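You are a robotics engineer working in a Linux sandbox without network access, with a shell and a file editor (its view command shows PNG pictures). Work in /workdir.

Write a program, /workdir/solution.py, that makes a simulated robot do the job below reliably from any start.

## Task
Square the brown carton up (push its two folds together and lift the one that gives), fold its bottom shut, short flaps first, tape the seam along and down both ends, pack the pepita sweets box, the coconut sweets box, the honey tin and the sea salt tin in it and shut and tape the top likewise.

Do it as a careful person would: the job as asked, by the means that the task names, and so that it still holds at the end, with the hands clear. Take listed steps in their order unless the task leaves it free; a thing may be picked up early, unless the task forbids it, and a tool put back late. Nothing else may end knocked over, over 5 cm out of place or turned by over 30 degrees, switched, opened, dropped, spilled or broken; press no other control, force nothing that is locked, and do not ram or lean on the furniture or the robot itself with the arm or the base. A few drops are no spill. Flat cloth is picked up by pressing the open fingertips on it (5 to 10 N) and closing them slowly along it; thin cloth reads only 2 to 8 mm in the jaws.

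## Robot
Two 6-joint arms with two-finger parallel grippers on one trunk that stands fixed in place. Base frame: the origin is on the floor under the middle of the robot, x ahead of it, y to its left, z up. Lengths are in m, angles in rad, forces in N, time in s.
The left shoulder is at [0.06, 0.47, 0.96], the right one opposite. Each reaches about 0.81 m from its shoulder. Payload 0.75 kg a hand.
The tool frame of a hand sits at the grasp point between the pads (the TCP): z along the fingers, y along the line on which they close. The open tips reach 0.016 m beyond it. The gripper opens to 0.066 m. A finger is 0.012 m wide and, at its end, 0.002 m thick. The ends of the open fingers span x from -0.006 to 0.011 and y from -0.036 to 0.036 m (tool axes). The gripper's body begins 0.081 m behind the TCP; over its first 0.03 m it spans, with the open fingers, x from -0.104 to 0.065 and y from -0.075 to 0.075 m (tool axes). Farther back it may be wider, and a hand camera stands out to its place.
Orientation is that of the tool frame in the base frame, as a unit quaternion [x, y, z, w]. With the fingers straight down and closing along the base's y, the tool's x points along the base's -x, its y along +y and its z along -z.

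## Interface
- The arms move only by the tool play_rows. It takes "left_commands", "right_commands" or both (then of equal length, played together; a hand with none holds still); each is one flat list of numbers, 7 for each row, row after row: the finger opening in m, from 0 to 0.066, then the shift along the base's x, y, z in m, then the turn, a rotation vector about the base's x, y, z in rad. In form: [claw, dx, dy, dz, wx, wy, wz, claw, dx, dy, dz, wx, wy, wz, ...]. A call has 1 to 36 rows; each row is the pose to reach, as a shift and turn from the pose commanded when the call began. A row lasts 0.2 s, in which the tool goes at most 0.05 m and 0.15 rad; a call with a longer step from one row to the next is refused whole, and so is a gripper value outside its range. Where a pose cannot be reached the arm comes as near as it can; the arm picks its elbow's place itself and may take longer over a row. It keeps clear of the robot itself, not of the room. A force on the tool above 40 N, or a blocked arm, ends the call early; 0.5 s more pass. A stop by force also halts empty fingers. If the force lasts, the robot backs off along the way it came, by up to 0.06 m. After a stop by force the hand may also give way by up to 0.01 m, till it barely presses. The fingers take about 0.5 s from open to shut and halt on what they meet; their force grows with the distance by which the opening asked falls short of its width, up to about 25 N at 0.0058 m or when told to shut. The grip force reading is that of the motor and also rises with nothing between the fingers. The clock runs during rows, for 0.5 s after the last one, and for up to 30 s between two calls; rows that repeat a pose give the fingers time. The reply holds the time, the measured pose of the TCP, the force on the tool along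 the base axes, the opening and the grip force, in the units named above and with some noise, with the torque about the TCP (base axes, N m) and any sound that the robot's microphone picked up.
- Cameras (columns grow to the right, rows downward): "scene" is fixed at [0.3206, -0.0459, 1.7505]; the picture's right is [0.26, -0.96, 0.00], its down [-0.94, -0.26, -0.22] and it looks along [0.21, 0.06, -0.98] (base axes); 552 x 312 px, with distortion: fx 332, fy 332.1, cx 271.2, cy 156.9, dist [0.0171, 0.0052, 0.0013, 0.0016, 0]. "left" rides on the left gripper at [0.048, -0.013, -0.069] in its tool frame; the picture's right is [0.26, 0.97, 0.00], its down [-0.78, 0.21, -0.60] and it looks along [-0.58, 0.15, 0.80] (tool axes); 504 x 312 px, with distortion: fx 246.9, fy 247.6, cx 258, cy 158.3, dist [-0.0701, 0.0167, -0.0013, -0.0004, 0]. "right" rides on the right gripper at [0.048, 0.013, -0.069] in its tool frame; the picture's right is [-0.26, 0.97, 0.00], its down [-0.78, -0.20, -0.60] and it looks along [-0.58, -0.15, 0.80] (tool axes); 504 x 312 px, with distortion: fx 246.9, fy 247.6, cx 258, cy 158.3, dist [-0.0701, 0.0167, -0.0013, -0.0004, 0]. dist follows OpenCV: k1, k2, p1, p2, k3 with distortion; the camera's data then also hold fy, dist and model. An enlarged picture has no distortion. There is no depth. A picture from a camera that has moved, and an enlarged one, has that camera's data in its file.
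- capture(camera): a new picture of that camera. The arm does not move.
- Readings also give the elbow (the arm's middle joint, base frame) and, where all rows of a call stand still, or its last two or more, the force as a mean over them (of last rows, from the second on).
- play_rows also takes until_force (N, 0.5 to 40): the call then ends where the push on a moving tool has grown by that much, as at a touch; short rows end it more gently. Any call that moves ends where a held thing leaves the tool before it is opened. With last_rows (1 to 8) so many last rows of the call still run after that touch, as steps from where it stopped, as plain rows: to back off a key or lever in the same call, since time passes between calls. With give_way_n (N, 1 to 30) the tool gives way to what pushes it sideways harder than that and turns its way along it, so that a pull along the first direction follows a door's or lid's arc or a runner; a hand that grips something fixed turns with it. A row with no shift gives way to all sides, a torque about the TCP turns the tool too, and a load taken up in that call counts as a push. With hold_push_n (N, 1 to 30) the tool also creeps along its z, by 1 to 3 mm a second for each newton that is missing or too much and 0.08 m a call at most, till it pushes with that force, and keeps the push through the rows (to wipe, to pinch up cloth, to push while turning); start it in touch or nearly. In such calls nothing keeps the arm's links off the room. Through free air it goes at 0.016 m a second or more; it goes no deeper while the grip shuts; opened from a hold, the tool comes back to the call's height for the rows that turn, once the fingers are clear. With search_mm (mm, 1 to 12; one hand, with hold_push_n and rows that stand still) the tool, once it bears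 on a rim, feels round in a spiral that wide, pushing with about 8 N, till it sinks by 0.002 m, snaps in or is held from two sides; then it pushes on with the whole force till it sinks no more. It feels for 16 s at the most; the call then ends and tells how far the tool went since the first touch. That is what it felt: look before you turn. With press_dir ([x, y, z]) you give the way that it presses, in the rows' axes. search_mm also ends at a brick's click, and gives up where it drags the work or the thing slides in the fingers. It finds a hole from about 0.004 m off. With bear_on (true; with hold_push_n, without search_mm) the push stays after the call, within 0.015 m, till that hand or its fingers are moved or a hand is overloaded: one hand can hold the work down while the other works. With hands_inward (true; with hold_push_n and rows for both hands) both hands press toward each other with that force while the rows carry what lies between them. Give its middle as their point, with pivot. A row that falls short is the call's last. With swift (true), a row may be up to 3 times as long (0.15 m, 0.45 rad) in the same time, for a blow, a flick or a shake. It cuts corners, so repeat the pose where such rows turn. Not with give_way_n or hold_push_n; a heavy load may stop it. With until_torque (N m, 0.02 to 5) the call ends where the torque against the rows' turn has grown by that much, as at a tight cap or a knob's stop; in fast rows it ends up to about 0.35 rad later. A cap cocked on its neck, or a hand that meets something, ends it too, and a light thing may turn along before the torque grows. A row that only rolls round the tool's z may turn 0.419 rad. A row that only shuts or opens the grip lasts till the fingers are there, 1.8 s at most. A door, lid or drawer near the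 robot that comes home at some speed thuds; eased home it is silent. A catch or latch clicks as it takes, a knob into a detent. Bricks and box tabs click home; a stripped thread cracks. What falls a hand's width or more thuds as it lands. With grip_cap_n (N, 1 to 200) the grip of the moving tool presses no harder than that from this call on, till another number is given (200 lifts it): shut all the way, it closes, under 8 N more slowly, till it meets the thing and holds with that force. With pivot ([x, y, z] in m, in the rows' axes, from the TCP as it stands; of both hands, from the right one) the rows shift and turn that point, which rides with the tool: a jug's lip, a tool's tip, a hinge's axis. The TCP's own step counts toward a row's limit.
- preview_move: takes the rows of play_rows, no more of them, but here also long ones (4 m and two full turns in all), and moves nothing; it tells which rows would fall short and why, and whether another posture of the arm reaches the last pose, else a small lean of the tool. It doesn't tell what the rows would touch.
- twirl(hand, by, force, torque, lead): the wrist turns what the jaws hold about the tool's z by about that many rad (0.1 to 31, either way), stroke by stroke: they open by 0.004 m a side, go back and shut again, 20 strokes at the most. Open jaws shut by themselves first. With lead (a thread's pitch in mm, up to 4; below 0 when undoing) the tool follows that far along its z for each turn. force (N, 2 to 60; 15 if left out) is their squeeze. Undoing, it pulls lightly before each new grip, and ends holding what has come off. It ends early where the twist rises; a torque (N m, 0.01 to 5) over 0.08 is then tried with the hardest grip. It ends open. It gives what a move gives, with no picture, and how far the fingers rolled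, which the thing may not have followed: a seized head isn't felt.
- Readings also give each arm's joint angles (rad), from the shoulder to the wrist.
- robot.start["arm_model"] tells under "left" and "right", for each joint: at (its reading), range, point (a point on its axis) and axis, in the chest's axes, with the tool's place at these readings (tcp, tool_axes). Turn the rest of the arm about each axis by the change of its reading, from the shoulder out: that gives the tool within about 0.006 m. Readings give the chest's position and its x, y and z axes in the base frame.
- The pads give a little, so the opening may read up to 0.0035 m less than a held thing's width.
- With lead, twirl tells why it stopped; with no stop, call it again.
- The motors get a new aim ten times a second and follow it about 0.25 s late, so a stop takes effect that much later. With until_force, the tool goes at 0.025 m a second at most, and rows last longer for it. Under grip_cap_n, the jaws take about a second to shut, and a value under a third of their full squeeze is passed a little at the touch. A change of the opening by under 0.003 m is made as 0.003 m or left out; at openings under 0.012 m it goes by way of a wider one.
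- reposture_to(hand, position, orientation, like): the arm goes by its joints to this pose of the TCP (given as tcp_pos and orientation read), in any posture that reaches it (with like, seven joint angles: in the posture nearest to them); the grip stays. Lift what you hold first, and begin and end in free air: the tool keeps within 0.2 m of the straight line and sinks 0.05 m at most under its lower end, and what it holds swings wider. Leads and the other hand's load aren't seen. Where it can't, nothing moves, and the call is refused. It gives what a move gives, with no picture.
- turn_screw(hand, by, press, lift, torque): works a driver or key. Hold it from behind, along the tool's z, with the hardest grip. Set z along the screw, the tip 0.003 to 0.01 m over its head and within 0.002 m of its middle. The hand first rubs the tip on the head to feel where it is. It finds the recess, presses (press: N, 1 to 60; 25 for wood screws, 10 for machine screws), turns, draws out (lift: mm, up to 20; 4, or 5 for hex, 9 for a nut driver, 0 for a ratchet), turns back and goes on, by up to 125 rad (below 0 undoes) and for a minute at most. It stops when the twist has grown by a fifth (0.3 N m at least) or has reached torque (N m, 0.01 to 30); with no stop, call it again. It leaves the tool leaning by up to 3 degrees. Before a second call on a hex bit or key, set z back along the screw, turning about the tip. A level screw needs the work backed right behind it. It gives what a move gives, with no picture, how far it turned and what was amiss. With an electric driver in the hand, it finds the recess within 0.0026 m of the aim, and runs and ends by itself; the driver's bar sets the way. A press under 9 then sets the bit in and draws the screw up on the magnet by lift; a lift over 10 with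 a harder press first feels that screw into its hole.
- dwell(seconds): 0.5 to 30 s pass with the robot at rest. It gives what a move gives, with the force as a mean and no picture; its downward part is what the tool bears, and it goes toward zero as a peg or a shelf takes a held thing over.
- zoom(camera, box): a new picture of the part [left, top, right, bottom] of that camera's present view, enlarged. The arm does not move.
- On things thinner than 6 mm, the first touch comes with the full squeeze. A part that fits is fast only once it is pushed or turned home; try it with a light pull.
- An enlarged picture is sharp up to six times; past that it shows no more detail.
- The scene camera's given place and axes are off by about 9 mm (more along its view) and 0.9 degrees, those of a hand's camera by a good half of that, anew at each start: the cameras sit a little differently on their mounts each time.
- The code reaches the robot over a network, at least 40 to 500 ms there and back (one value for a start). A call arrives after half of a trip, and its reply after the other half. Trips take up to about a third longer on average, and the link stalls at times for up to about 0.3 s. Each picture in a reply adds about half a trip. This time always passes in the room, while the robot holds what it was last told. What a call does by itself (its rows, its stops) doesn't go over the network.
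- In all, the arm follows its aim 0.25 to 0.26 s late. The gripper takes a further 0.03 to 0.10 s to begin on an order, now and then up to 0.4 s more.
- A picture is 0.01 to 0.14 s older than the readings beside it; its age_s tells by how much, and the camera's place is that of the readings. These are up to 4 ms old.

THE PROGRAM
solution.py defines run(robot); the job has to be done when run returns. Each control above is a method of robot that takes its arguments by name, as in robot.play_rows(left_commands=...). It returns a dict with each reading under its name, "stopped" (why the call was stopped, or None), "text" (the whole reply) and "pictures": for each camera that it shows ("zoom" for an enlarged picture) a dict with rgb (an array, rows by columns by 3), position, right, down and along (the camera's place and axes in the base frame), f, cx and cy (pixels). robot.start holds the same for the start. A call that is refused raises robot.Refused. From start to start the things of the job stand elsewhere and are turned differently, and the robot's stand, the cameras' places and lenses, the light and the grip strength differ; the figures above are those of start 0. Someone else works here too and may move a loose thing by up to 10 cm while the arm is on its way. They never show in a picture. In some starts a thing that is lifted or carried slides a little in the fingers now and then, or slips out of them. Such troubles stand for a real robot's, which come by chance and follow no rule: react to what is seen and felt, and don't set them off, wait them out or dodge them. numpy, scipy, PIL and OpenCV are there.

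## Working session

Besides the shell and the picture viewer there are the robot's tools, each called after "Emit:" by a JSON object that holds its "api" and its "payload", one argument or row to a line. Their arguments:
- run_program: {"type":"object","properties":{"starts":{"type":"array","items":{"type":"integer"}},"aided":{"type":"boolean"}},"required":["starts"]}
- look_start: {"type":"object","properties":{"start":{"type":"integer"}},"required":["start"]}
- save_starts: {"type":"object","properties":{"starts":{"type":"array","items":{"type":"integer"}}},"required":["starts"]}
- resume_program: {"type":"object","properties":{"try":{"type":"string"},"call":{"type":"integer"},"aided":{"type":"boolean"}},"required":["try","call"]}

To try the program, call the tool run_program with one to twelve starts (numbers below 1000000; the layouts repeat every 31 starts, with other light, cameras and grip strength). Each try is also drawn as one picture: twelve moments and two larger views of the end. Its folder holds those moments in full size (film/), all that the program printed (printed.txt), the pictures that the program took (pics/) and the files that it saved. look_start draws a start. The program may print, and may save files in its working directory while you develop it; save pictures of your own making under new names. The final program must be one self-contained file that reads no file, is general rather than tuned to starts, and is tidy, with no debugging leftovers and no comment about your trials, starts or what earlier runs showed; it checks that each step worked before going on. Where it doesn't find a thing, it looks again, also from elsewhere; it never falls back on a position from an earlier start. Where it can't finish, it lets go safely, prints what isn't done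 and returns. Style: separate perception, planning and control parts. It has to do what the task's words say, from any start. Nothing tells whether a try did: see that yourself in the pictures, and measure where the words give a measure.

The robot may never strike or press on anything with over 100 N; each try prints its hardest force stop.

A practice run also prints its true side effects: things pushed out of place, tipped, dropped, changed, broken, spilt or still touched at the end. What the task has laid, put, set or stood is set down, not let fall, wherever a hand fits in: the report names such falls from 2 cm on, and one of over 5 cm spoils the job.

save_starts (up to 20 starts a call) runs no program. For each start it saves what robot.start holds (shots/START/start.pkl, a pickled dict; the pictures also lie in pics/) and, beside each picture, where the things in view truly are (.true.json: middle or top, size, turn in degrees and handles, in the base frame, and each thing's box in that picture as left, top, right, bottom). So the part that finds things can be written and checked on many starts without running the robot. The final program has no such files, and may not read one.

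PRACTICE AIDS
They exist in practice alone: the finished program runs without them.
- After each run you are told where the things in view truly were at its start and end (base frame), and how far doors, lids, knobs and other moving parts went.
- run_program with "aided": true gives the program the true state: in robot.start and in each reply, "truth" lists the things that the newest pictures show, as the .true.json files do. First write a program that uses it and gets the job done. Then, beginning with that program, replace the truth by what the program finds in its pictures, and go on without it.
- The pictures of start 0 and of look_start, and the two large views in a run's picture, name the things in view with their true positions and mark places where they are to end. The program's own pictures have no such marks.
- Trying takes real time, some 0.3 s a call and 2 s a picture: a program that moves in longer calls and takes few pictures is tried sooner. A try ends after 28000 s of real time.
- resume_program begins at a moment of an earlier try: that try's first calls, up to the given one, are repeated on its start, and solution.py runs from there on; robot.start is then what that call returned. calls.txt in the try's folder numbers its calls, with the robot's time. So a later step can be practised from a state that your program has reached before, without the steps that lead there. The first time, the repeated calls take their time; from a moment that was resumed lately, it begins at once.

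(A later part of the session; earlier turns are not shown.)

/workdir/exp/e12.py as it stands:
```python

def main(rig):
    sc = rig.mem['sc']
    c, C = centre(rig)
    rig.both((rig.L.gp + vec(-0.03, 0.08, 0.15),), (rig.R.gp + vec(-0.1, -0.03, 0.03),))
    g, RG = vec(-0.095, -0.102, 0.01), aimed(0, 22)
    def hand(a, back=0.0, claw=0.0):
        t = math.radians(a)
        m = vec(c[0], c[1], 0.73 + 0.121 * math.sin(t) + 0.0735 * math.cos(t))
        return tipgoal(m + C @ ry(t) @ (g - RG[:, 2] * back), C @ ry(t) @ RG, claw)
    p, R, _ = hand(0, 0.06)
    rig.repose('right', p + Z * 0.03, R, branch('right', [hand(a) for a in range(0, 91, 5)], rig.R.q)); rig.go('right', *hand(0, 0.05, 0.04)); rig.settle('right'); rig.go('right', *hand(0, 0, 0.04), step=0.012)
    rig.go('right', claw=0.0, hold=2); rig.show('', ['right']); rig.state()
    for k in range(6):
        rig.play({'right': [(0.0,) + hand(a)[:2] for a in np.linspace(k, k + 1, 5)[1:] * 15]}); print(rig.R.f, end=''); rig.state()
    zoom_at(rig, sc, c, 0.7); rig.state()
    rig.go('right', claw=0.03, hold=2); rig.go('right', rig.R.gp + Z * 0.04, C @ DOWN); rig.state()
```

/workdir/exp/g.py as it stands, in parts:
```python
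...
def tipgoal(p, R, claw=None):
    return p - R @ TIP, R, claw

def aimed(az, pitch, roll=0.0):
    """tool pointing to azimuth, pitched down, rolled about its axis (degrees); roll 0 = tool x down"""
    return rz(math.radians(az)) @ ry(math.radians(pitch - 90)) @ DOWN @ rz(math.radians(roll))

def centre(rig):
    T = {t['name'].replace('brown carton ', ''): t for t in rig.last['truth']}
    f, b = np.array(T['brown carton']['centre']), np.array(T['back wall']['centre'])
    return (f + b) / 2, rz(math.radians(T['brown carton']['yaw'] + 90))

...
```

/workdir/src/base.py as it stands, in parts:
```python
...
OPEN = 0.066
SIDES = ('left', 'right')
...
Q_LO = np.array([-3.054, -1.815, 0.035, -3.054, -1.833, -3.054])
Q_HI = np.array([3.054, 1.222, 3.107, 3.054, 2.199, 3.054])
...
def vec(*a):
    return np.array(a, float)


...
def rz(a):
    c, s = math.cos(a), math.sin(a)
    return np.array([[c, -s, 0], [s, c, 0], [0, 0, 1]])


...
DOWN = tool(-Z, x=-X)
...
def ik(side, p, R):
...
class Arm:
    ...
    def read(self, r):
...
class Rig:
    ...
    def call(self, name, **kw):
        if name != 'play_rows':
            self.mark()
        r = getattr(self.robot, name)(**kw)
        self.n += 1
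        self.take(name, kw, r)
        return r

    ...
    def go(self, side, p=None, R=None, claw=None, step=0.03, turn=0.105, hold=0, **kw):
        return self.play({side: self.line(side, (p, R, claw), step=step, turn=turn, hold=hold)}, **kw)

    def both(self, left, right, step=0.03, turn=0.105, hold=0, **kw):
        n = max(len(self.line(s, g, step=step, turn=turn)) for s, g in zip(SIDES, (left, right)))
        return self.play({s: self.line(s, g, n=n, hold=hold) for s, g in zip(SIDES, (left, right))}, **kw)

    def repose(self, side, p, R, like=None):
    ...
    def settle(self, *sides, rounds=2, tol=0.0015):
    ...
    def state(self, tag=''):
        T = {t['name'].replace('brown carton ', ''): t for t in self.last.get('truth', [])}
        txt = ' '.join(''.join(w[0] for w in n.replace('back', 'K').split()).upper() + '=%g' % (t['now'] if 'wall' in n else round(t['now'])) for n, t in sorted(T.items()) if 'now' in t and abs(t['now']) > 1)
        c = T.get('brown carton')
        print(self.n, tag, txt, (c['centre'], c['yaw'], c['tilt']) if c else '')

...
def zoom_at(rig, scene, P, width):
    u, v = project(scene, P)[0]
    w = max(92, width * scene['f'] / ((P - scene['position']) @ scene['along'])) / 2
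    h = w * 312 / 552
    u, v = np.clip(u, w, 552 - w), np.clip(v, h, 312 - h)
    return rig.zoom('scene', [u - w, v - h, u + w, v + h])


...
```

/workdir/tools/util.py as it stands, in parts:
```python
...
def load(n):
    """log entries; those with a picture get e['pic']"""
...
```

```bash
cd /workdir && cat >> exp/g.py <<'EOF'

def branch(side, poses, now):
    best = []
    for q0 in ik(side, *poses[0][:2]):
        q, ok = q0, True
        for g in poses:
            qs = ik(side, *g[:2])
            if not qs: raise ValueError('out of reach %s' % g[0])
            n = min(qs, key=lambda v: abs(v - q).sum())
            ok &= bool((n > Q_LO + 0.03).all() and (n < Q_HI - 0.03).all() and abs(n - q).max() < 1.5); q = n
        if ok: best.append(q0)
    return min(best, key=lambda v: abs(v - now).sum())
EOF
sed -i "s/rig.repose('right', p + Z \* 0.03, R);/rig.repose('right', p + Z * 0.03, R, branch('right', [hand(a) for a in range(0, 91, 5)], rig.R.q));/" exp/e12.py
tools/mk exp/e12.py exp/g.py 23:62 && tools/dry 23:62 2>&1 | tail -1 | cut -c1-250
```

```text
ValueError: out of reach [ 0.5016 -0.1657  0.9672]
```

```bash
cd /workdir && python3 - <<'EOF'
s=open('exp/e12.py').read()
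s=s.replace("m = vec(c[0], c[1], 0.73","m = vec(c[0] - 0.04 * a / 90, c[1] - 0.02 * a / 90, 0.73").replace("aimed(0, 22)","aimed(0, 18)")
s+='''    c, C = centre(rig)
    def flaps(a, r=0.05, pitch=50):
        t = math.radians(a)
        y, z = 0.102 - r * math.sin(t) + 0.004 * math.cos(t), 0.047 + r * math.cos(t) + 0.004 * math.sin(t)
        return tipgoal(c + C @ vec(0, y, z), C @ aimed(-90, pitch), 0.0), tipgoal(c + C @ vec(0, -y, z), C @ aimed(90, pitch), 0.0)
    l, r = flaps(-30, pitch=40)
    rig.both((l[0] + Z * 0.05,) + l[1:], (r[0] + Z * 0.05,) + r[1:])
    rig.both(l, r); rig.settle(*SIDES)
    for a in (15, 45, 75, 45, 15):
        rig.both(*flaps(a, pitch=45), step=0.008); print(a, rig.L.f, rig.R.f, end=''); rig.state()
    zoom_at(rig, sc, c, 0.7); rig.state()
'''
open('exp/e12.py','w').write(s)
EOF
tools/mk exp/e12.py exp/g.py 23:62 && tools/dry 23:62 2>&1 | tail -1 | cut -c1-250
```

```text
dry ok: 26 calls, 34 s
```

Emit:
{"api": "resume_program", "payload": {
  "try": "023_start3",
  "call": 62,
  "aided": true
}}

```text
start 3: the program ran to its end; ended at 99 s after 22 calls; force stops 0; side effects: pc carton right bottom is still touched; pc carton front bottom is still touched; picture: runs/027_start3/film.png
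truly, at the start (base frame, m): brown carton middle [0.478, -0.071, 0.732], turned -83.0 degrees; pepita sweets box middle [0.519, 0.236, 0.753], turned 77.0 degrees; brown carton inside top [0.434, -0.077, 0.803], turned -83.0 degrees; coconut sweets box middle [0.63, 0.325, 0.758], turned 85.0 degrees; honey tin middle [0.614, 0.221, 0.759], turned 81.0 degrees; sea salt tin middle [0.535, 0.339, 0.759], turned 81.0 degrees; brown carton front bottom flap middle [0.392, -0.082, 0.732], turned to 0.0 degrees (shut 90.0, open 0.0); brown carton back bottom flap middle [0.409, -0.221, 0.741], turned to 0.0 degrees (shut 90.0, open 0.0); brown carton left bottom flap middle [0.392, -0.052, 0.738], turned to 0.0 degrees (shut 90.0, open 0.0); brown carton back wall middle [0.495, -0.21, 0.741], turned to 178.0 degrees (shut 90.0, open 0.0); brown carton left wall middle [0.474, -0.041, 0.738], turned to 2.0 degrees (shut 90.0, open 0.0); brown carton left top flap middle [0.556, -0.031, 0.738], turned to 0.0 degrees (shut 90.0, open 0.0); brown carton front top flap middle [0.564, -0.061, 0.732], turned to 0.0 degrees (shut 90.0, open 0.0); brown carton back top flap middle [0.581, -0.2, 0.741], turned to 0.0 degrees (shut 90.0, open 0.0); parts board middle [0.574, 0.278, 0.734], turned 81.0 degrees; red tape gun middle [0.572, -0.459, 0.759], turned 6.0 degrees
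truly, at the end (base frame, m): brown carton middle [0.359, -0.139, 0.852], turned -35.0 degrees; pepita sweets box middle [0.519, 0.236, 0.753], turned 77.0 degrees; brown carton inside top [0.4, -0.08, 0.897], turned -35.0 degrees; coconut sweets box middle [0.63, 0.325, 0.758], turned 85.0 degrees; honey tin middle [0.614, 0.221, 0.759], turned 81.0 degrees; sea salt tin middle [0.535, 0.339, 0.759], turned 81.0 degrees; brown carton right bottom flap middle [0.503, -0.162, 0.936], turned to 1.3 degrees (shut 90.0, open 0.0); brown carton left bottom flap middle [0.339, -0.046, 0.934], turned to 1.4 degrees (shut 90.0, open 0.0); brown carton front bottom flap middle [0.358, -0.139, 0.939], turned to -1.5 degrees (shut 90.0, open 0.0); brown carton back bottom flap middle [0.484, -0.068, 0.939], turned to -1.4 degrees (shut 90.0, open 0.0); brown carton right wall middle [0.504, -0.163, 0.853], turned to 63.1 degrees (shut 90.0, open 0.0); brown carton left wall middle [0.339, -0.046, 0.851], turned to 63.1 degrees (shut 90.0, open 0.0); brown carton back wall middle [0.484, -0.07, 0.852], turned to 116.9 degrees (shut 90.0, open 0.0); brown carton right top flap middle [0.505, -0.164, 0.771], turned to -0.0 degrees (shut 90.0, open 0.0); brown carton left top flap middle [0.339, -0.046, 0.769], turned to 0.0 degrees (shut 90.0, open 0.0); brown carton front top flap middle [0.359, -0.14, 0.766], turned to -0.3 degrees (shut 90.0, open 0.0)
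truly, parts that move: brown carton front bottom flap turns from 90 (shut) to 0 (open) degrees: 0 at the start, -1.6 to 0.3 on the way, -1.5 at the end; brown carton back bottom flap turns from 90 (shut) to 0 (open) degrees: 0 at the start, -2 to 0 on the way, -1.4 at the end; brown carton left bottom flap turns from 90 (shut) to 0 (open) degrees: 0 at the start, 0 to 7.5 on the way, 1.4 at the end; brown carton back wall turns from 90 (shut) to 0 (open) degrees: 178 at the start, 85.9 to 178 on the way, 116.9 at the end; brown carton left wall turns from 90 (shut) to 0 (open) degrees: 2 at the start, 2 to 94.1 on the way, 63.1 at the end; brown carton left top flap turns from 90 (shut) to 0 (open) degrees: 0 at the start, 0 to 0 on the way, 0 at the end; brown carton front top flap turns from 90 (shut) to 0 (open) degrees: 0 at the start, -0.3 to 0 on the way, -0.3 at the end; brown carton back top flap turns from 90 (shut) to 0 (open) degrees: 0 at the start, -0.4 to 0.3 on the way, -0.4 at the end
67  r p [ 0.3835 -0.1789  0.819 ] err mm [-1.1  1.2 -1.3] deg [ 0.1 -0.1  0.3] F [-1.2 -0.6  1.5] w 0.0024 33.1 q [ 1.1   0.62  2.26 -2.08  1.12  2.9 ]
67  KW=89 LW=91 RW=91 ([0.481, -0.074, 0.732], -83.0, 0)
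[ 0.8  0.  -1.1]68  KW=88.1 LW=91.9 RW=91.9 ([0.46, -0.087, 0.762], -85.0, 15)
[ 0.1 -0.9 -1.7]69  KW=86.7 LW=93.3 RW=93.3 ([0.432, -0.094, 0.792], -86.0, 32)
[-1.1 -1.4  0.7]70  KW=85.9 LW=94.1 RBF=-1 RW=94.1 ([0.404, -0.097, 0.818], -87.0, 48)
[-1.7 -2.  -1.3]71  KW=87.8 LW=92.2 RBF=-1 RW=92.2 ([0.378, -0.099, 0.841], -85.0, 64)
[-3.4 -2.  -1.4]72  KW=93 LW=87 RBF=-2 RW=87 ([0.359, -0.105, 0.855], -79.0, 79)
[-3.1 -2.1 -1.7]73  KW=93.1 LW=86.9 RBF=-3 RW=86.9 ([0.353, -0.108, 0.865], -78.0, 94)
74  KW=93.1 LW=86.9 RBF=-3 RW=86.9 ([0.353, -0.108, 0.865], -78.0, 94)
76  KW=93.2 LW=86.8 RBF=-1 RW=86.8 ([0.347, -0.115, 0.851], -77.0, 90)
15 [-2.   3.9 -0.2] [ 0.2 -1.3 -1. ]79  KW=93.7 LBF=8 LW=86.3 RBF=6 RW=86.3 ([0.346, -0.115, 0.851], -77.0, 90)
45 [-2.4  3.4  0. ] [-0.3 -2.2  2.7]80  KBF=-1 KW=135.1 FBF=-1 LBF=3 LW=44.9 RBF=4 RW=44.9 ([0.348, -0.109, 0.851], -39.0, 90)
75 [-2.3  4.7  5.2] [ 1.6 -1.9  4.9]81  KBF=-2 KW=144.6 FBF=-2 LBF=4 LW=35.4 RBF=4 RW=35.4 ([0.355, -0.108, 0.851], -33.0, 90)
45 [ 1.8 -0.7 -0.2] [ 0.8 -0.8 -0.8]82  KBF=-2 KW=133.7 FBF=-2 LBF=3 LW=46.3 RBF=3 RW=46.3 ([0.353, -0.12, 0.863], -34.0, 91)
15 [ 2.  -3.4 -0.2] [ 0.   0.8 -1.3]83  KBF=-1 KW=117 FBF=-2 LBF=1 LW=63 RBF=1 RW=63 ([0.359, -0.139, 0.852], -35.0, 90)
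84  KBF=-1 KW=116.9 FBF=-2 LBF=1 LW=63.1 RBF=1 RW=63.1 ([0.359, -0.139, 0.852], -35.0, 90)
```

```bash
cd /workdir && tools/last 3 1 2
```

```text
runs/027_start3
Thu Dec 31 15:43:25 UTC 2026
```

View /tmp/a.png

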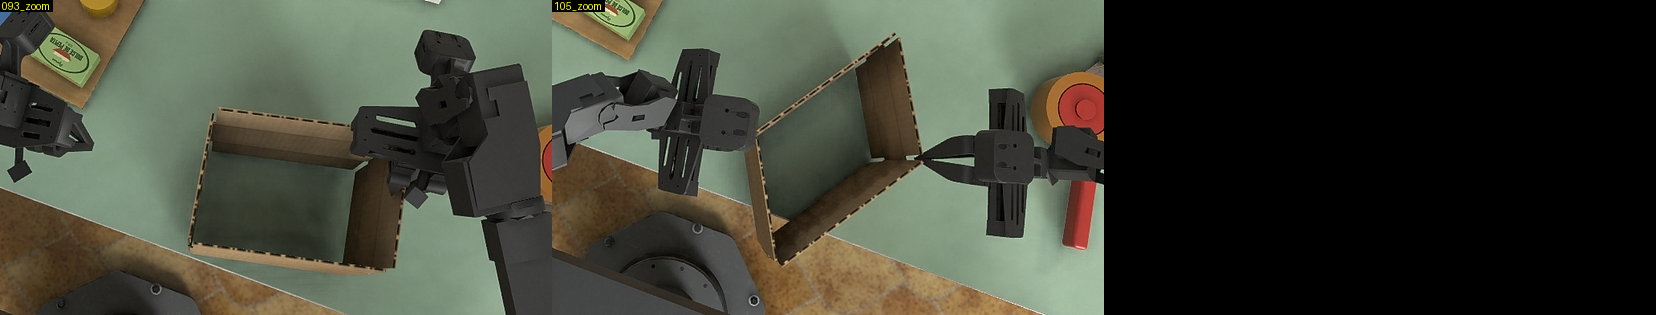

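```bash
cd /workdir
cat > exp/e13.py <<'EOF'

def main(rig):
    sc = rig.mem['sc']
    c, C = centre(rig)
    rig.mem['c'] = c, C
    def flaps(a, r=0.055):
        t = math.radians(a)
        y, z = 0.102 - r * math.sin(t) + 0.003 * math.cos(t), 0.047 + r * math.cos(t) + 0.003 * math.sin(t)
        return tipgoal(c + C @ vec(0, y, z), C @ aimed(-90, np.clip(a, 8, 60)), 0.045), tipgoal(c + C @ vec(0, -y, z), C @ aimed(90, np.clip(a, 8, 75)), 0.045)
    l, r = flaps(-25)
    rig.both((l[0] + Z * 0.06,) + l[1:], (r[0] + Z * 0.06,) + r[1:])
    rig.both(l, r); rig.settle(*SIDES)
    for a in (0, 10, 20, 30, 45, 60, 75, 60, 45, 30, 15):
        rig.both(*flaps(a), step=0.008); print(a, rig.L.f, rig.R.f, end=''); rig.state()
        if a == 75: zoom_at(rig, sc, c, 0.6)
    zoom_at(rig, sc, c, 0.6); rig.state()
EOF
tools/mk exp/e13.py exp/g.py 27:76 && tools/dry 27:76 2>&1 | tail -1 | cut -c1-250
```

```text
dry ok: 17 calls, 21 s
```

Emit:
{"api": "resume_program", "payload": {
  "try": "027_start3",
  "call": 76,
  "aided": true
}}

```text
start 3: the program ran to its end; ended at 105 s after 15 calls; force stops 0; side effects: none; picture: runs/028_start3/film.png
truly, at the start (base frame, m): brown carton middle [0.478, -0.071, 0.732], turned -83.0 degrees; pepita sweets box middle [0.519, 0.236, 0.753], turned 77.0 degrees; brown carton inside top [0.434, -0.077, 0.803], turned -83.0 degrees; coconut sweets box middle [0.63, 0.325, 0.758], turned 85.0 degrees; honey tin middle [0.614, 0.221, 0.759], turned 81.0 degrees; sea salt tin middle [0.535, 0.339, 0.759], turned 81.0 degrees; brown carton front bottom flap middle [0.392, -0.082, 0.732], turned to 0.0 degrees (shut 90.0, open 0.0); brown carton back bottom flap middle [0.409, -0.221, 0.741], turned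 to 0.0 degrees (shut 90.0, open 0.0); brown carton left bottom flap middle [0.392, -0.052, 0.738], turned to 0.0 degrees (shut 90.0, open 0.0); brown carton back wall middle [0.495, -0.21, 0.741], turned to 178.0 degrees (shut 90.0, open 0.0); brown carton left wall middle [0.474, -0.041, 0.738], turned to 2.0 degrees (shut 90.0, open 0.0); brown carton left top flap middle [0.556, -0.031, 0.738], turned to 0.0 degrees (shut 90.0, open 0.0); brown carton front top flap middle [0.564, -0.061, 0.732], turned to 0.0 degrees (shut 90.0, open 0.0); brown carton back top flap middle [0.581, -0.2, 0.741], turned to 0.0 degrees (shut 90.0, open 0.0); parts board middle [0.574, 0.278, 0.734], turned 81.0 degrees; red tape gun middle [0.572, -0.459, 0.759], turned 6.0 degrees
truly, at the end (base frame, m): brown carton middle [0.341, -0.122, 0.851], turned -75.0 degrees; pepita sweets box middle [0.519, 0.236, 0.753], turned 77.0 degrees; brown carton inside top [0.411, -0.103, 0.896], turned -75.0 degrees; coconut sweets box middle [0.63, 0.325, 0.758], turned 85.0 degrees; honey tin middle [0.614, 0.221, 0.759], turned 81.0 degrees; sea salt tin middle [0.535, 0.339, 0.759], turned 81.0 degrees; brown carton right bottom flap middle [0.433, -0.186, 0.928], turned to 33.3 degrees (shut 90.0, open 0.0); brown carton left bottom flap middle [0.389, -0.024, 0.93], turned to 28.0 degrees (shut 90.0, open 0.0); brown carton right wall middle [0.438, -0.205, 0.851], turned to 87.3 degrees (shut 90.0, open 0.0); brown carton left wall middle [0.385, -0.008, 0.851], turned to 87.3 degrees (shut 90.0, open 0.0); brown carton back bottom flap middle [0.482, -0.091, 0.938], turned to 0.0 degrees (shut 90.0, open 0.0); brown carton front bottom flap middle [0.341, -0.122, 0.938], turned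 to 0.3 degrees (shut 90.0, open 0.0); brown carton back wall middle [0.482, -0.091, 0.851], turned to 92.7 degrees (shut 90.0, open 0.0); brown carton right top flap middle [0.437, -0.205, 0.769], turned to -0.0 degrees (shut 90.0, open 0.0); brown carton left top flap middle [0.385, -0.008, 0.769], turned to 0.0 degrees (shut 90.0, open 0.0); brown carton back top flap middle [0.482, -0.091, 0.765], turned to -0.7 degrees (shut 90.0, open 0.0)
truly, parts that move: brown carton front bottom flap turns from 90 (shut) to 0 (open) degrees: 0 at the start, 0 to 0.3 on the way, 0.3 at the end; brown carton back bottom flap turns from 90 (shut) to 0 (open) degrees: 0 at the start, 0 to 0 on the way, 0 at the end; brown carton left bottom flap turns from 90 (shut) to 0 (open) degrees: 0 at the start, 0 to 58.9 on the way, 28 at the end; brown carton back wall turns from 90 (shut) to 0 (open) degrees: 178 at the start, 85.9 to 178 on the way, 92.7 at the end; brown carton left wall turns from 90 (shut) to 0 (open) degrees: 2 at the start, 2 to 94.1 on the way, 87.3 at the end; brown carton left top flap turns from 90 (shut) to 0 (open) degrees: 0 at the start, 0 to 0 on the way, 0 at the end; brown carton front top flap turns from 90 (shut) to 0 (open) degrees: 0 at the start, 0 to 0 on the way, 0 at the end; brown carton back top flap turns from 90 (shut) to 0 (open) degrees: 0 at the start, -2 to 0.3 on the way, -0.7 at the end
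0 [-1.3  2.1  0.6] [ 2.8  0.  -1.2]79  KW=93.2 LW=86.8 RBF=-1 RW=86.8 ([0.347, -0.115, 0.851], -77.0, 90)
10 [-1.6  2.3  0.9] [ 2.2 -1.1 -1.4]80  KW=93.2 LBF=4 LW=86.8 RBF=4 RW=86.8 ([0.347, -0.115, 0.851], -77.0, 90)
20 [-1.   2.7 -0.4] [ 1.3 -2.1 -0.3]81  KW=90.7 LBF=10 LW=89.3 RBF=11 RW=89.3 ([0.349, -0.122, 0.851], -76.0, 90)
30 [-1.9  5.8  0.3] [ 0.9 -4.5 -1. ]82  KW=90.8 LBF=19 LW=89.2 RBF=19 RW=89.2 ([0.349, -0.122, 0.851], -76.0, 90)
45 [-0.9  5.   2.3] [ 1.7 -3.6  1.1]83  KW=91.2 LBF=32 LW=88.8 RBF=34 RW=88.8 ([0.348, -0.122, 0.851], -76.0, 90)
60 [0.5 4.5 4.9] [-1.4 -1.7  3. ]84  KTF=-1 KW=91.5 LBF=46 LW=88.5 RBF=52 RW=88.5 ([0.346, -0.122, 0.851], -75.0, 90)
75 [-0.7  3.1  3.9] [-0.4 -0.3  2.7]85  KTF=-2 KW=91.5 LBF=59 LW=88.5 RBF=69 RW=88.5 ([0.344, -0.123, 0.851], -75.0, 90)
60 [ 2.3 -2.4  1.4] [3.1 1.  1.3]87  KTF=-2 KW=91.9 LBF=52 LW=88.1 RBF=57 RW=88.1 ([0.342, -0.123, 0.851], -75.0, 90)
45 [ 1.5 -1.6  0.4] [ 1.7 -0.4  0.9]88  KW=92.2 LBF=38 LW=87.8 RBF=40 RW=87.8 ([0.342, -0.122, 0.851], -75.0, 90)
30 [ 1.9 -1.3 -0.8] [0.1 0.3 0.9]89  KW=92.7 LBF=28 LW=87.3 RBF=33 RW=87.3 ([0.341, -0.122, 0.851], -75.0, 90)
15 [ 0.6 -0.4  1.2] [-0.1 -0.4  0.8]90  KW=92.7 LBF=28 LW=87.3 RBF=33 RW=87.3 ([0.341, -0.122, 0.851], -75.0, 90)
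91  KW=92.7 LBF=28 LW=87.3 RBF=33 RW=87.3 ([0.341, -0.122, 0.851], -75.0, 90)
```

```bash
cd /workdir && cat > exp/e13.py <<'EOF'

def main(rig):
    sc = rig.mem['sc']
    c, C = rig.mem['c']
    def flaps(a, r=0.055):
        t = math.radians(a)
        y, z = 0.102 - r * math.sin(t) + 0.003 * math.cos(t), 0.047 + r * math.cos(t) + 0.003 * math.sin(t)
        return tipgoal(c + C @ vec(-0.006, y - 0.005, z), C @ aimed(-90, np.clip(a, 8, 60)), 0.045), tipgoal(c + C @ vec(-0.006, -y - 0.005, z), C @ aimed(90, np.clip(a, 8, 80)), 0.045)
    def at(a, r=0.055):
        rig.both(*flaps(a, r), step=0.008); print(a, rig.L.f, rig.R.f, end=''); rig.state()
    at(45); at(75); rig.call('dwell', seconds=15); print(rig.L.f, rig.R.f); at(50); at(20)
    at(60); at(100, 0.04); at(60); at(30)
    at(60); at(100, 0.03); at(130, 0.027); zoom_at(rig, sc, c, 0.6); at(100, 0.03); at(70); at(30)
EOF
tools/mk exp/e13.py exp/g.py 28:91 && tools/dry 28:91 2>&1 | tail -1 | cut -c1-250
```

```text
dry ok: 16 calls, 36 s
```

Emit:
{"api": "resume_program", "payload": {
  "try": "028_start3",
  "call": 91,
  "aided": true
}}

```text
start 3: the program ran to its end; ended at 143 s after 16 calls; force stops 0; side effects: none; picture: runs/029_start3/film.png
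truly, at the start (base frame, m): brown carton middle [0.478, -0.071, 0.732], turned -83.0 degrees; pepita sweets box middle [0.519, 0.236, 0.753], turned 77.0 degrees; brown carton inside top [0.434, -0.077, 0.803], turned -83.0 degrees; coconut sweets box middle [0.63, 0.325, 0.758], turned 85.0 degrees; honey tin middle [0.614, 0.221, 0.759], turned 81.0 degrees; sea salt tin middle [0.535, 0.339, 0.759], turned 81.0 degrees; brown carton front bottom flap middle [0.392, -0.082, 0.732], turned to 0.0 degrees (shut 90.0, open 0.0); brown carton back bottom flap middle [0.409, -0.221, 0.741], turned to 0.0 degrees (shut 90.0, open 0.0); brown carton left bottom flap middle [0.392, -0.052, 0.738], turned to 0.0 degrees (shut 90.0, open 0.0); brown carton back wall middle [0.495, -0.21, 0.741], turned to 178.0 degrees (shut 90.0, open 0.0); brown carton left wall middle [0.474, -0.041, 0.738], turned to 2.0 degrees (shut 90.0, open 0.0); brown carton left top flap middle [0.556, -0.031, 0.738], turned to 0.0 degrees (shut 90.0, open 0.0); brown carton front top flap middle [0.564, -0.061, 0.732], turned to 0.0 degrees (shut 90.0, open 0.0); brown carton back top flap middle [0.581, -0.2, 0.741], turned to 0.0 degrees (shut 90.0, open 0.0); parts board middle [0.574, 0.278, 0.734], turned 81.0 degrees; red tape gun middle [0.572, -0.459, 0.759], turned 6.0 degrees
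truly, at the end (base frame, m): brown carton middle [0.345, -0.142, 0.851], turned -75.0 degrees; pepita sweets box middle [0.519, 0.236, 0.753], turned 77.0 degrees; brown carton inside top [0.415, -0.124, 0.896], turned -75.0 degrees; coconut sweets box middle [0.63, 0.325, 0.758], turned 85.0 degrees; honey tin middle [0.614, 0.221, 0.759], turned 81.0 degrees; sea salt tin middle [0.535, 0.339, 0.759], turned 81.0 degrees; brown carton right bottom flap middle [0.435, -0.197, 0.918], turned to 56.0 degrees (shut 90.0, open 0.0); brown carton left bottom flap middle [0.395, -0.052, 0.925], turned to 40.7 degrees (shut 90.0, open 0.0); brown carton back bottom flap middle [0.487, -0.113, 0.938], turned to -1.5 degrees (shut 90.0, open 0.0); brown carton left wall middle [0.39, -0.029, 0.851], turned to 86.7 degrees (shut 90.0, open 0.0); brown carton front bottom flap middle [0.344, -0.142, 0.938], turned to -1.4 degrees (shut 90.0, open 0.0); brown carton right wall middle [0.441, -0.226, 0.851], turned to 86.7 degrees (shut 90.0, open 0.0); brown carton back wall middle [0.486, -0.113, 0.851], turned to 93.3 degrees (shut 90.0, open 0.0); brown carton left top flap middle [0.39, -0.029, 0.769], turned to 0.0 degrees (shut 90.0, open 0.0); brown carton back top flap middle [0.486, -0.113, 0.765], turned to 0.4 degrees (shut 90.0, open 0.0); brown carton front top flap middle [0.346, -0.142, 0.765], turned to 0.8 degrees (shut 90.0, open 0.0)
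truly, parts that move: brown carton front bottom flap turns from 90 (shut) to 0 (open) degrees: 0 at the start, -1.4 to 0.3 on the way, -1.4 at the end; brown carton back bottom flap turns from 90 (shut) to 0 (open) degrees: 0 at the start, -1.6 to 0 on the way, -1.5 at the end; brown carton left bottom flap turns from 90 (shut) to 0 (open) degrees: 0 at the start, 0 to 82.9 on the way, 40.7 at the end; brown carton back wall turns from 90 (shut) to 0 (open) degrees: 178 at the start, 90.7 to 178 on the way, 93.3 at the end; brown carton left wall turns from 90 (shut) to 0 (open) degrees: 2 at the start, 2 to 89.3 on the way, 86.7 at the end; brown carton left top flap turns from 90 (shut) to 0 (open) degrees: 0 at the start, 0 to 0 on the way, 0 at the end; brown carton front top flap turns from 90 (shut) to 0 (open) degrees: 0 at the start, 0 to 0.8 on the way, 0.8 at the end; brown carton back top flap turns from 90 (shut) to 0 (open) degrees: 0 at the start, -2 to 0.6 on the way, 0.4 at the end
45 [-2.4  2.3  1.9] [0.8 0.  0.1]92  KW=93.5 LBF=38 LW=86.5 RBF=40 RW=86.5 ([0.34, -0.123, 0.851], -75.0, 90)
75 [-1.3  2.7  3.7] [-0.8 -1.6  3.5]93  KBF=-1 KW=93.4 LBF=62 LW=86.6 RBF=67 RW=86.6 ([0.34, -0.123, 0.851], -75.0, 90)
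[-1.1  4.9  4. ] [-0.4 -3.4  3.5]
50 [ 2.8 -1.8  0.7] [ 3.5  0.3 -0.1]95  KBF=-1 KW=93.2 LBF=46 LW=86.8 RBF=45 RW=86.8 ([0.339, -0.122, 0.852], -75.0, 90)
20 [ 1.8 -1.6 -0.3] [0.2 0.4 1.6]96  KBF=-1 KW=93.5 LBF=36 LW=86.5 RBF=37 RW=86.5 ([0.339, -0.122, 0.851], -75.0, 90)
60 [-2.2  3.7  0.5] [-1.6 -2.2  1.8]97  KBF=-1 KW=93.9 LBF=53 LW=86.1 RBF=53 RW=86.1 ([0.339, -0.122, 0.851], -75.0, 90)
100 [ 1.5 -4.1  6.3] [-1.8  0.6  7.5]98  KBF=-2 KW=92.8 FBF=-1 LBF=83 LW=87.2 RBF=84 RW=87.2 ([0.34, -0.124, 0.851], -75.0, 90)
60 [0.3 2.4 0.6] [3.1 0.3 0. ]99  KBF=-2 KW=93.7 FBF=-1 LBF=53 LW=86.3 RBF=59 RW=86.3 ([0.342, -0.125, 0.851], -75.0, 90)
30 [ 1.4 -2.2 -0.4] [-0.1 -0.8  0.6]100  KBF=-2 KW=94.3 FBF=-1 LBF=40 LW=85.7 RBF=42 RW=85.7 ([0.34, -0.125, 0.851], -74.0, 90)
60 [-2.8  3.4  0.6] [-2.8 -1.7  0.9]101  KBF=-2 KW=94.3 FBF=-1 LBF=52 LW=85.7 RBF=55 RW=85.7 ([0.34, -0.125, 0.851], -74.0, 90)
100 [ 2.1 -3.   5.9] [-2.5  2.1  8.5]102  KBF=-2 KW=92.9 FBF=-1 LBF=69 LW=87.1 RBF=82 RW=87.1 ([0.341, -0.128, 0.851], -74.0, 90)
130 [ 2.5 -4.7  8.3] [0.5 5.6 3.9]103  KBF=-2 KW=92.5 FBF=-1 LBF=76 LW=87.5 RBF=110 RW=87.5 ([0.339, -0.129, 0.851], -75.0, 90)
100 [-3.   2.7  4.4] [-0.4  2.   2.1]105  KBF=-2 KW=92.3 FBF=-1 LBF=76 LW=87.7 RBF=94 RW=87.7 ([0.34, -0.129, 0.851], -75.0, 90)
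70 [-2.8  3.4  0.3] [1.4 0.9 0.4]106  KBF=-2 KW=93.2 FBF=-1 LBF=52 LW=86.8 RBF=73 RW=86.8 ([0.347, -0.14, 0.851], -76.0, 90)
30 [ 2.5 -1.8 -0.6] [0.6 0.2 1.7]107  KBF=-2 KW=93.3 FBF=-1 LBF=41 LW=86.7 RBF=56 RW=86.7 ([0.345, -0.142, 0.851], -75.0, 90)
```

```bash
cd /workdir
cat > exp/e13.py <<'EOF'

def main(rig):
    sc = rig.mem['sc']
    c, C = centre(rig)
    rig.both((rig.L.gp + vec(0, 0.12, 0.06),), (rig.R.gp + vec(0, -0.02, 0.08),))
    def hand(c, C, up=0.0, claw=0.0):
        return tipgoal(c + C @ vec(-0.073, 0, 0.1 + up), C @ rz(-math.pi / 2) @ DOWN, claw)
    p, R, _ = hand(c, C, 0.06)
    c1, C1 = vec(0.45, -0.07, c[2]), rz(math.pi / 2)
    rig.repose('right', p, R, branch('right', [hand(c, C), hand(c, rz(0.9)), hand(c1, C1)], rig.R.q))
    rig.go('right', *hand(c, C, 0, 0.03), step=0.015); rig.go('right', claw=0.0, hold=2)
    rig.go('right', *hand(c1, C1, 0.004)); rig.go('right', *hand(c1, C1)); rig.go('right', claw=0.03, hold=2); rig.go('right', rig.R.gp + Z * 0.05)
    rig.go('right', rig.R.gp - Y * 0.08)
    zoom_at(rig, sc, c1, 0.6); rig.state()
    c, C = centre(rig); C = C @ rz(-math.pi / 2)
    rig.mem['c'] = c, C
    def flaps(a, r=0.06):
        t = math.radians(a)
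        y, z = 0.072 - r * math.sin(t) + 0.003 * math.cos(t), 0.0505 + r * math.cos(t) + 0.003 * math.sin(t)
        return tipgoal(c + C @ vec(0, y, z), C @ aimed(-90, np.clip(a, 8, 55)), 0.055), tipgoal(c + C @ vec(0, -y, z), C @ aimed(90, np.clip(a, 8, 55)), 0.055)
    l, r = flaps(-30)
    rig.both((l[0] + Z * 0.06,) + l[1:], (r[0] + Z * 0.06,) + r[1:])
    rig.both(l, r)
    for a in (0, 10, 20, 30, 40):
        rig.both(*flaps(a), step=0.008); print(a, rig.L.f, rig.R.f, end=''); rig.state()
        if rig.L.f[1] > 13: break
    rig.call('dwell', seconds=3); rig.state()
    zoom_at(rig, sc, c, 0.45)
EOF
tools/mk exp/e13.py exp/g.py 29:107 && tools/dry 29:107 2>&1 | tail -1 | cut -c1-250
```

```text
ValueError: left out of reach [ 0.4669 -0.0052  1.0165]
```

```bash
cd /workdir && sed -i 's/rig.both((rig.L.gp + vec(0, 0.12, 0.06),)/rig.both((rig.L.gp + vec(0, 0.18, 0.06), aimed(-85, 30))/' exp/e13.py; tools/mk exp/e13.py exp/g.py 29:107 && tools/dry 29:107 2>&1 | tail -1 | cut -c1-250
```

```text
ValueError: left out of reach [0.4722 0.013  1.0165]
```

```bash
cd /workdir && tools/dry 29:107 2>&1 | grep -A1 "in main"; python3 -c "
exec(open('tools/util.py').read())
e=load(29)[-1]; print(e['n'],e['cmd']['left'][3])"
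```

```text
  File "/workdir/solution.py", line 428, in main
    rig.both((l[0] + Z * 0.06,) + l[1:], (r[0] + Z * 0.06,) + r[1:])
107 [ 0.393  -0.0211  0.9569]
```

Emit:
{"api": "resume_program", "payload": {
  "try": "029_start3",
  "call": 107,
  "aided": true
}}

```text
start 3: the program ran to its end; ended at 173 s after 18 calls; force stops 0; side effects: pc carton back bottom is still touched; pc carton front bottom is still touched; picture: runs/030_start3/film.png
truly, at the start (base frame, m): brown carton middle [0.478, -0.071, 0.732], turned -83.0 degrees; pepita sweets box middle [0.519, 0.236, 0.753], turned 77.0 degrees; brown carton inside top [0.434, -0.077, 0.803], turned -83.0 degrees; coconut sweets box middle [0.63, 0.325, 0.758], turned 85.0 degrees; honey tin middle [0.614, 0.221, 0.759], turned 81.0 degrees; sea salt tin middle [0.535, 0.339, 0.759], turned 81.0 degrees; brown carton front bottom flap middle [0.392, -0.082, 0.732], turned to 0.0 degrees (shut 90.0, open 0.0); brown carton back bottom flap middle [0.409, -0.221, 0.741], turned to 0.0 degrees (shut 90.0, open 0.0); brown carton left bottom flap middle [0.392, -0.052, 0.738], turned to 0.0 degrees (shut 90.0, open 0.0); brown carton back wall middle [0.495, -0.21, 0.741], turned to 178.0 degrees (shut 90.0, open 0.0); brown carton left wall middle [0.474, -0.041, 0.738], turned to 2.0 degrees (shut 90.0, open 0.0); brown carton left top flap middle [0.556, -0.031, 0.738], turned to 0.0 degrees (shut 90.0, open 0.0); brown carton front top flap middle [0.564, -0.061, 0.732], turned to 0.0 degrees (shut 90.0, open 0.0); brown carton back top flap middle [0.581, -0.2, 0.741], turned to 0.0 degrees (shut 90.0, open 0.0); parts board middle [0.574, 0.278, 0.734], turned 81.0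 degrees; red tape gun middle [0.572, -0.459, 0.759], turned 6.0 degrees
truly, at the end (base frame, m): brown carton middle [0.446, -0.148, 0.851], turned 0.0 degrees; pepita sweets box middle [0.519, 0.236, 0.753], turned 77.0 degrees; brown carton inside top [0.446, -0.076, 0.896], turned 0.0 degrees; coconut sweets box middle [0.63, 0.325, 0.758], turned 85.0 degrees; honey tin middle [0.614, 0.221, 0.759], turned 81.0 degrees; sea salt tin middle [0.535, 0.339, 0.759], turned 81.0 degrees; brown carton front bottom flap middle [0.446, -0.146, 0.938], turned to 3.3 degrees (shut 90.0, open 0.0); brown carton back bottom flap middle [0.448, -0.007, 0.938], turned to 4.2 degrees (shut 90.0, open 0.0); brown carton right bottom flap middle [0.519, -0.076, 0.918], turned to 55.9 degrees (shut 90.0, open 0.0); brown carton back wall middle [0.448, -0.005, 0.851], turned to 90.6 degrees (shut 90.0, open 0.0); brown carton left bottom flap middle [0.369, -0.076, 0.925], turned to 40.8 degrees (shut 90.0, open 0.0); brown carton right wall middle [0.549, -0.076, 0.851], turned to 89.4 degrees (shut 90.0, open 0.0); brown carton left wall middle [0.345, -0.076, 0.851], turned to 89.4 degrees (shut 90.0, open 0.0); brown carton front top flap middle [0.446, -0.148, 0.765], turned to 0.9 degrees (shut 90.0, open 0.0); brown carton back top flap middle [0.448, -0.005, 0.765], turned to 0.5 degrees (shut 90.0, open 0.0); brown carton left top flap middle [0.345, -0.076, 0.769], turned to 0.0 degrees (shut 90.0, open 0.0)
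truly, parts that move: brown carton front bottom flap turns from 90 (shut) to 0 (open) degrees: 0 at the start, -1.4 to 3.3 on the way, 3.3 at the end; brown carton back bottom flap turns from 90 (shut) to 0 (open) degrees: 0 at the start, -1.6 to 4.2 on the way, 4.2 at the end; brown carton left bottom flap turns from 90 (shut) to 0 (open) degrees: 0 at the start, 0 to 82.9 on the way, 40.8 at the end; brown carton back wall turns from 90 (shut) to 0 (open) degrees: 178 at the start, 90.6 to 178 on the way, 90.6 at the end; brown carton left wall turns from 90 (shut) to 0 (open) degrees: 2 at the start, 2 to 89.4 on the way, 89.4 at the end; brown carton left top flap turns from 90 (shut) to 0 (open) degrees: 0 at the start, 0 to 0 on the way, 0 at the end; brown carton front top flap turns from 90 (shut) to 0 (open) degrees: 0 at the start, 0 to 0.9 on the way, 0.9 at the end; brown carton back top flap turns from 90 (shut) to 0 (open) degrees: 0 at the start, -0.8 to 0.6 on the way, 0.5 at the end
117  KBF=-1 KW=93.4 LBF=41 LW=86.6 RBF=56 RW=86.6 ([0.436, -0.151, 0.851], 1.0, 90)
0 [-2.   1.5  1.6] [ 0.4  0.2 -1.1]120  KBF=-1 KW=93.4 LBF=41 LW=86.6 RBF=56 RW=86.6 ([0.436, -0.151, 0.851], 1.0, 90)
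10 [-2.3  4.6  1.9] [-0.6 -1.7 -1.2]121  KBF=2 KW=92.2 FBF=2 LBF=41 LW=87.8 RBF=56 RW=87.8 ([0.438, -0.149, 0.851], 1.0, 90)
20 [-1.9  6.9 -0.3] [ 0.4 -7.  -1.1]122  KBF=4 KW=90.7 FBF=3 LBF=41 LW=89.3 RBF=56 RW=89.3 ([0.448, -0.149, 0.851], 1.0, 90)
30 [-2.5 14.2 -0.4] [  0.2 -11.8  -0.6]123  KBF=4 KW=90.6 FBF=3 LBF=41 LW=89.3 RBF=56 RW=89.3 ([0.446, -0.148, 0.851], 0.0, 90)
124  KBF=4 KW=90.6 FBF=3 LBF=41 LW=89.4 RBF=56 RW=89.4 ([0.446, -0.148, 0.851], 0.0, 90)
```

```bash
cd /workdir && tools/last 3 1 2
```

```text
runs/030_start3
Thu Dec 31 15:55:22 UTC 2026
```

View /tmp/a.png

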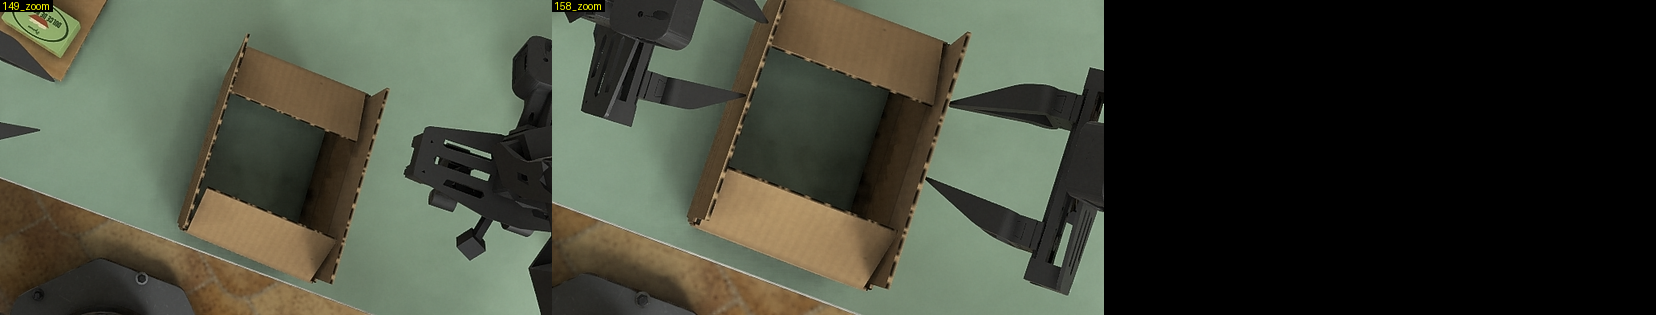

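```bash
cd /workdir
cat > exp/e13.py <<'EOF'

def main(rig):
    L, R = (rig.L.gp, rig.L.gR), (rig.R.gp, rig.R.gR)
    for T in (1, 2):
        for i in range(T): rig.call('dwell', seconds=30); print(rig.L.f, rig.R.f, end=''); rig.state('held')
        rig.both((L[0] + vec(0, 0.01, 0.07),), (R[0] + vec(0, -0.01, 0.07),), step=0.015); rig.state('free')
        rig.call('dwell', seconds=5); rig.state('free')
        if T == 1: rig.both(L, R, step=0.01)
EOF
tools/mk exp/e13.py exp/g.py 29:98 && tools/dry 29:98 2>&1 | tail -1 | cut -c1-250
```

```text
dry ok: 8 calls, 105 s
```

Emit:
{"api": "resume_program", "payload": {
  "try": "029_start3",
  "call": 98,
  "aided": true
}}

```text
start 3: the program ran to its end; ended at 239 s after 8 calls; force stops 0; side effects: none; picture: runs/031_start3/film.png
truly, at the start (base frame, m): brown carton middle [0.478, -0.071, 0.732], turned -83.0 degrees; pepita sweets box middle [0.519, 0.236, 0.753], turned 77.0 degrees; brown carton inside top [0.434, -0.077, 0.803], turned -83.0 degrees; coconut sweets box middle [0.63, 0.325, 0.758], turned 85.0 degrees; honey tin middle [0.614, 0.221, 0.759], turned 81.0 degrees; sea salt tin middle [0.535, 0.339, 0.759], turned 81.0 degrees; brown carton front bottom flap middle [0.392, -0.082, 0.732], turned to 0.0 degrees (shut 90.0, open 0.0); brown carton back bottom flap middle [0.409, -0.221, 0.741], turned to 0.0 degrees (shut 90.0, open 0.0); brown carton left bottom flap middle [0.392, -0.052, 0.738], turned to 0.0 degrees (shut 90.0, open 0.0); brown carton back wall middle [0.495, -0.21, 0.741], turned to 178.0 degrees (shut 90.0, open 0.0); brown carton left wall middle [0.474, -0.041, 0.738], turned to 2.0 degrees (shut 90.0, open 0.0); brown carton left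 top flap middle [0.556, -0.031, 0.738], turned to 0.0 degrees (shut 90.0, open 0.0); brown carton front top flap middle [0.564, -0.061, 0.732], turned to 0.0 degrees (shut 90.0, open 0.0); brown carton back top flap middle [0.581, -0.2, 0.741], turned to 0.0 degrees (shut 90.0, open 0.0); parts board middle [0.574, 0.278, 0.734], turned 81.0 degrees; red tape gun middle [0.572, -0.459, 0.759], turned 6.0 degrees
truly, at the end (base frame, m): brown carton middle [0.338, -0.124, 0.851], turned -76.0 degrees; pepita sweets box middle [0.519, 0.236, 0.753], turned 77.0 degrees; brown carton inside top [0.408, -0.106, 0.896], turned -76.0 degrees; coconut sweets box middle [0.63, 0.325, 0.758], turned 85.0 degrees; honey tin middle [0.614, 0.221, 0.759], turned 81.0 degrees; sea salt tin middle [0.535, 0.339, 0.759], turned 81.0 degrees; brown carton right bottom flap middle [0.428, -0.178, 0.916], turned to 59.3 degrees (shut 90.0, open 0.0); brown carton left bottom flap middle [0.39, -0.039, 0.919], turned to 55.0 degrees (shut 90.0, open 0.0); brown carton back bottom flap middle [0.48, -0.095, 0.938], turned to -1.5 degrees (shut 90.0, open 0.0); brown carton front bottom flap middle [0.338, -0.124, 0.938], turned to -1.3 degrees (shut 90.0, open 0.0); brown carton right wall middle [0.434, -0.208, 0.851], turned to 87.3 degrees (shut 90.0, open 0.0); brown carton left wall middle [0.384, -0.011, 0.851], turned to 87.3 degrees (shut 90.0, open 0.0); brown carton back wall middle [0.479, -0.095, 0.851], turned to 92.7 degrees (shut 90.0, open 0.0); brown carton right top flap middle [0.434, -0.208, 0.769], turned to -0.0 degrees (shut 90.0, open 0.0); brown carton left top flap middle [0.384, -0.011, 0.769], turned to 0.0 degrees (shut 90.0, open 0.0); brown carton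 back top flap middle [0.479, -0.095, 0.765], turned to -0.3 degrees (shut 90.0, open 0.0)
truly, parts that move: brown carton front bottom flap turns from 90 (shut) to 0 (open) degrees: 0 at the start, -1.4 to 0.3 on the way, -1.3 at the end; brown carton back bottom flap turns from 90 (shut) to 0 (open) degrees: 0 at the start, -1.6 to 0 on the way, -1.5 at the end; brown carton left bottom flap turns from 90 (shut) to 0 (open) degrees: 0 at the start, 0 to 93.3 on the way, 55 at the end; brown carton back wall turns from 90 (shut) to 0 (open) degrees: 178 at the start, 92.7 to 178 on the way, 92.7 at the end; brown carton left wall turns from 90 (shut) to 0 (open) degrees: 2 at the start, 2 to 87.3 on the way, 87.3 at the end; brown carton left top flap turns from 90 (shut) to 0 (open) degrees: 0 at the start, 0 to 0 on the way, 0 at the end; brown carton front top flap turns from 90 (shut) to 0 (open) degrees: 0 at the start, 0 to 0 on the way, 0 at the end; brown carton back top flap turns from 90 (shut) to 0 (open) degrees: 0 at the start, -0.7 to 0 on the way, -0.3 at the end
[ 0.4 -3.5  5.8] [-0.2  2.5  5.5]99 held KBF=-2 KW=92.8 FBF=-1 LBF=87 LW=87.2 RBF=89 RW=87.2 ([0.34, -0.124, 0.851], -75.0, 90)
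100 free KBF=-2 KW=92.8 FBF=-1 LBF=51 LW=87.2 RBF=52 RW=87.2 ([0.34, -0.125, 0.851], -75.0, 90)
101 free KBF=-2 KW=92.8 FBF=-1 LBF=51 LW=87.2 RBF=52 RW=87.2 ([0.34, -0.125, 0.851], -75.0, 90)
[ 1.1 -1.5  5.1] [ 0.  -0.2  4.9]103 held KBF=-2 KW=92.8 FBF=-1 LBF=92 LW=87.2 RBF=98 RW=87.2 ([0.34, -0.124, 0.851], -75.0, 90)
[ 0.5 -1.   4.7] [-0.6  0.   4.5]104 held KBF=-2 KW=92.8 FBF=-1 LBF=93 LW=87.2 RBF=100 RW=87.2 ([0.34, -0.124, 0.851], -75.0, 90)
105 free KBF=-2 KW=92.7 FBF=-1 LBF=55 LW=87.3 RBF=59 RW=87.3 ([0.338, -0.124, 0.851], -76.0, 90)
106 free KBF=-2 KW=92.7 FBF=-1 LBF=55 LW=87.3 RBF=59 RW=87.3 ([0.338, -0.124, 0.851], -76.0, 90)
```

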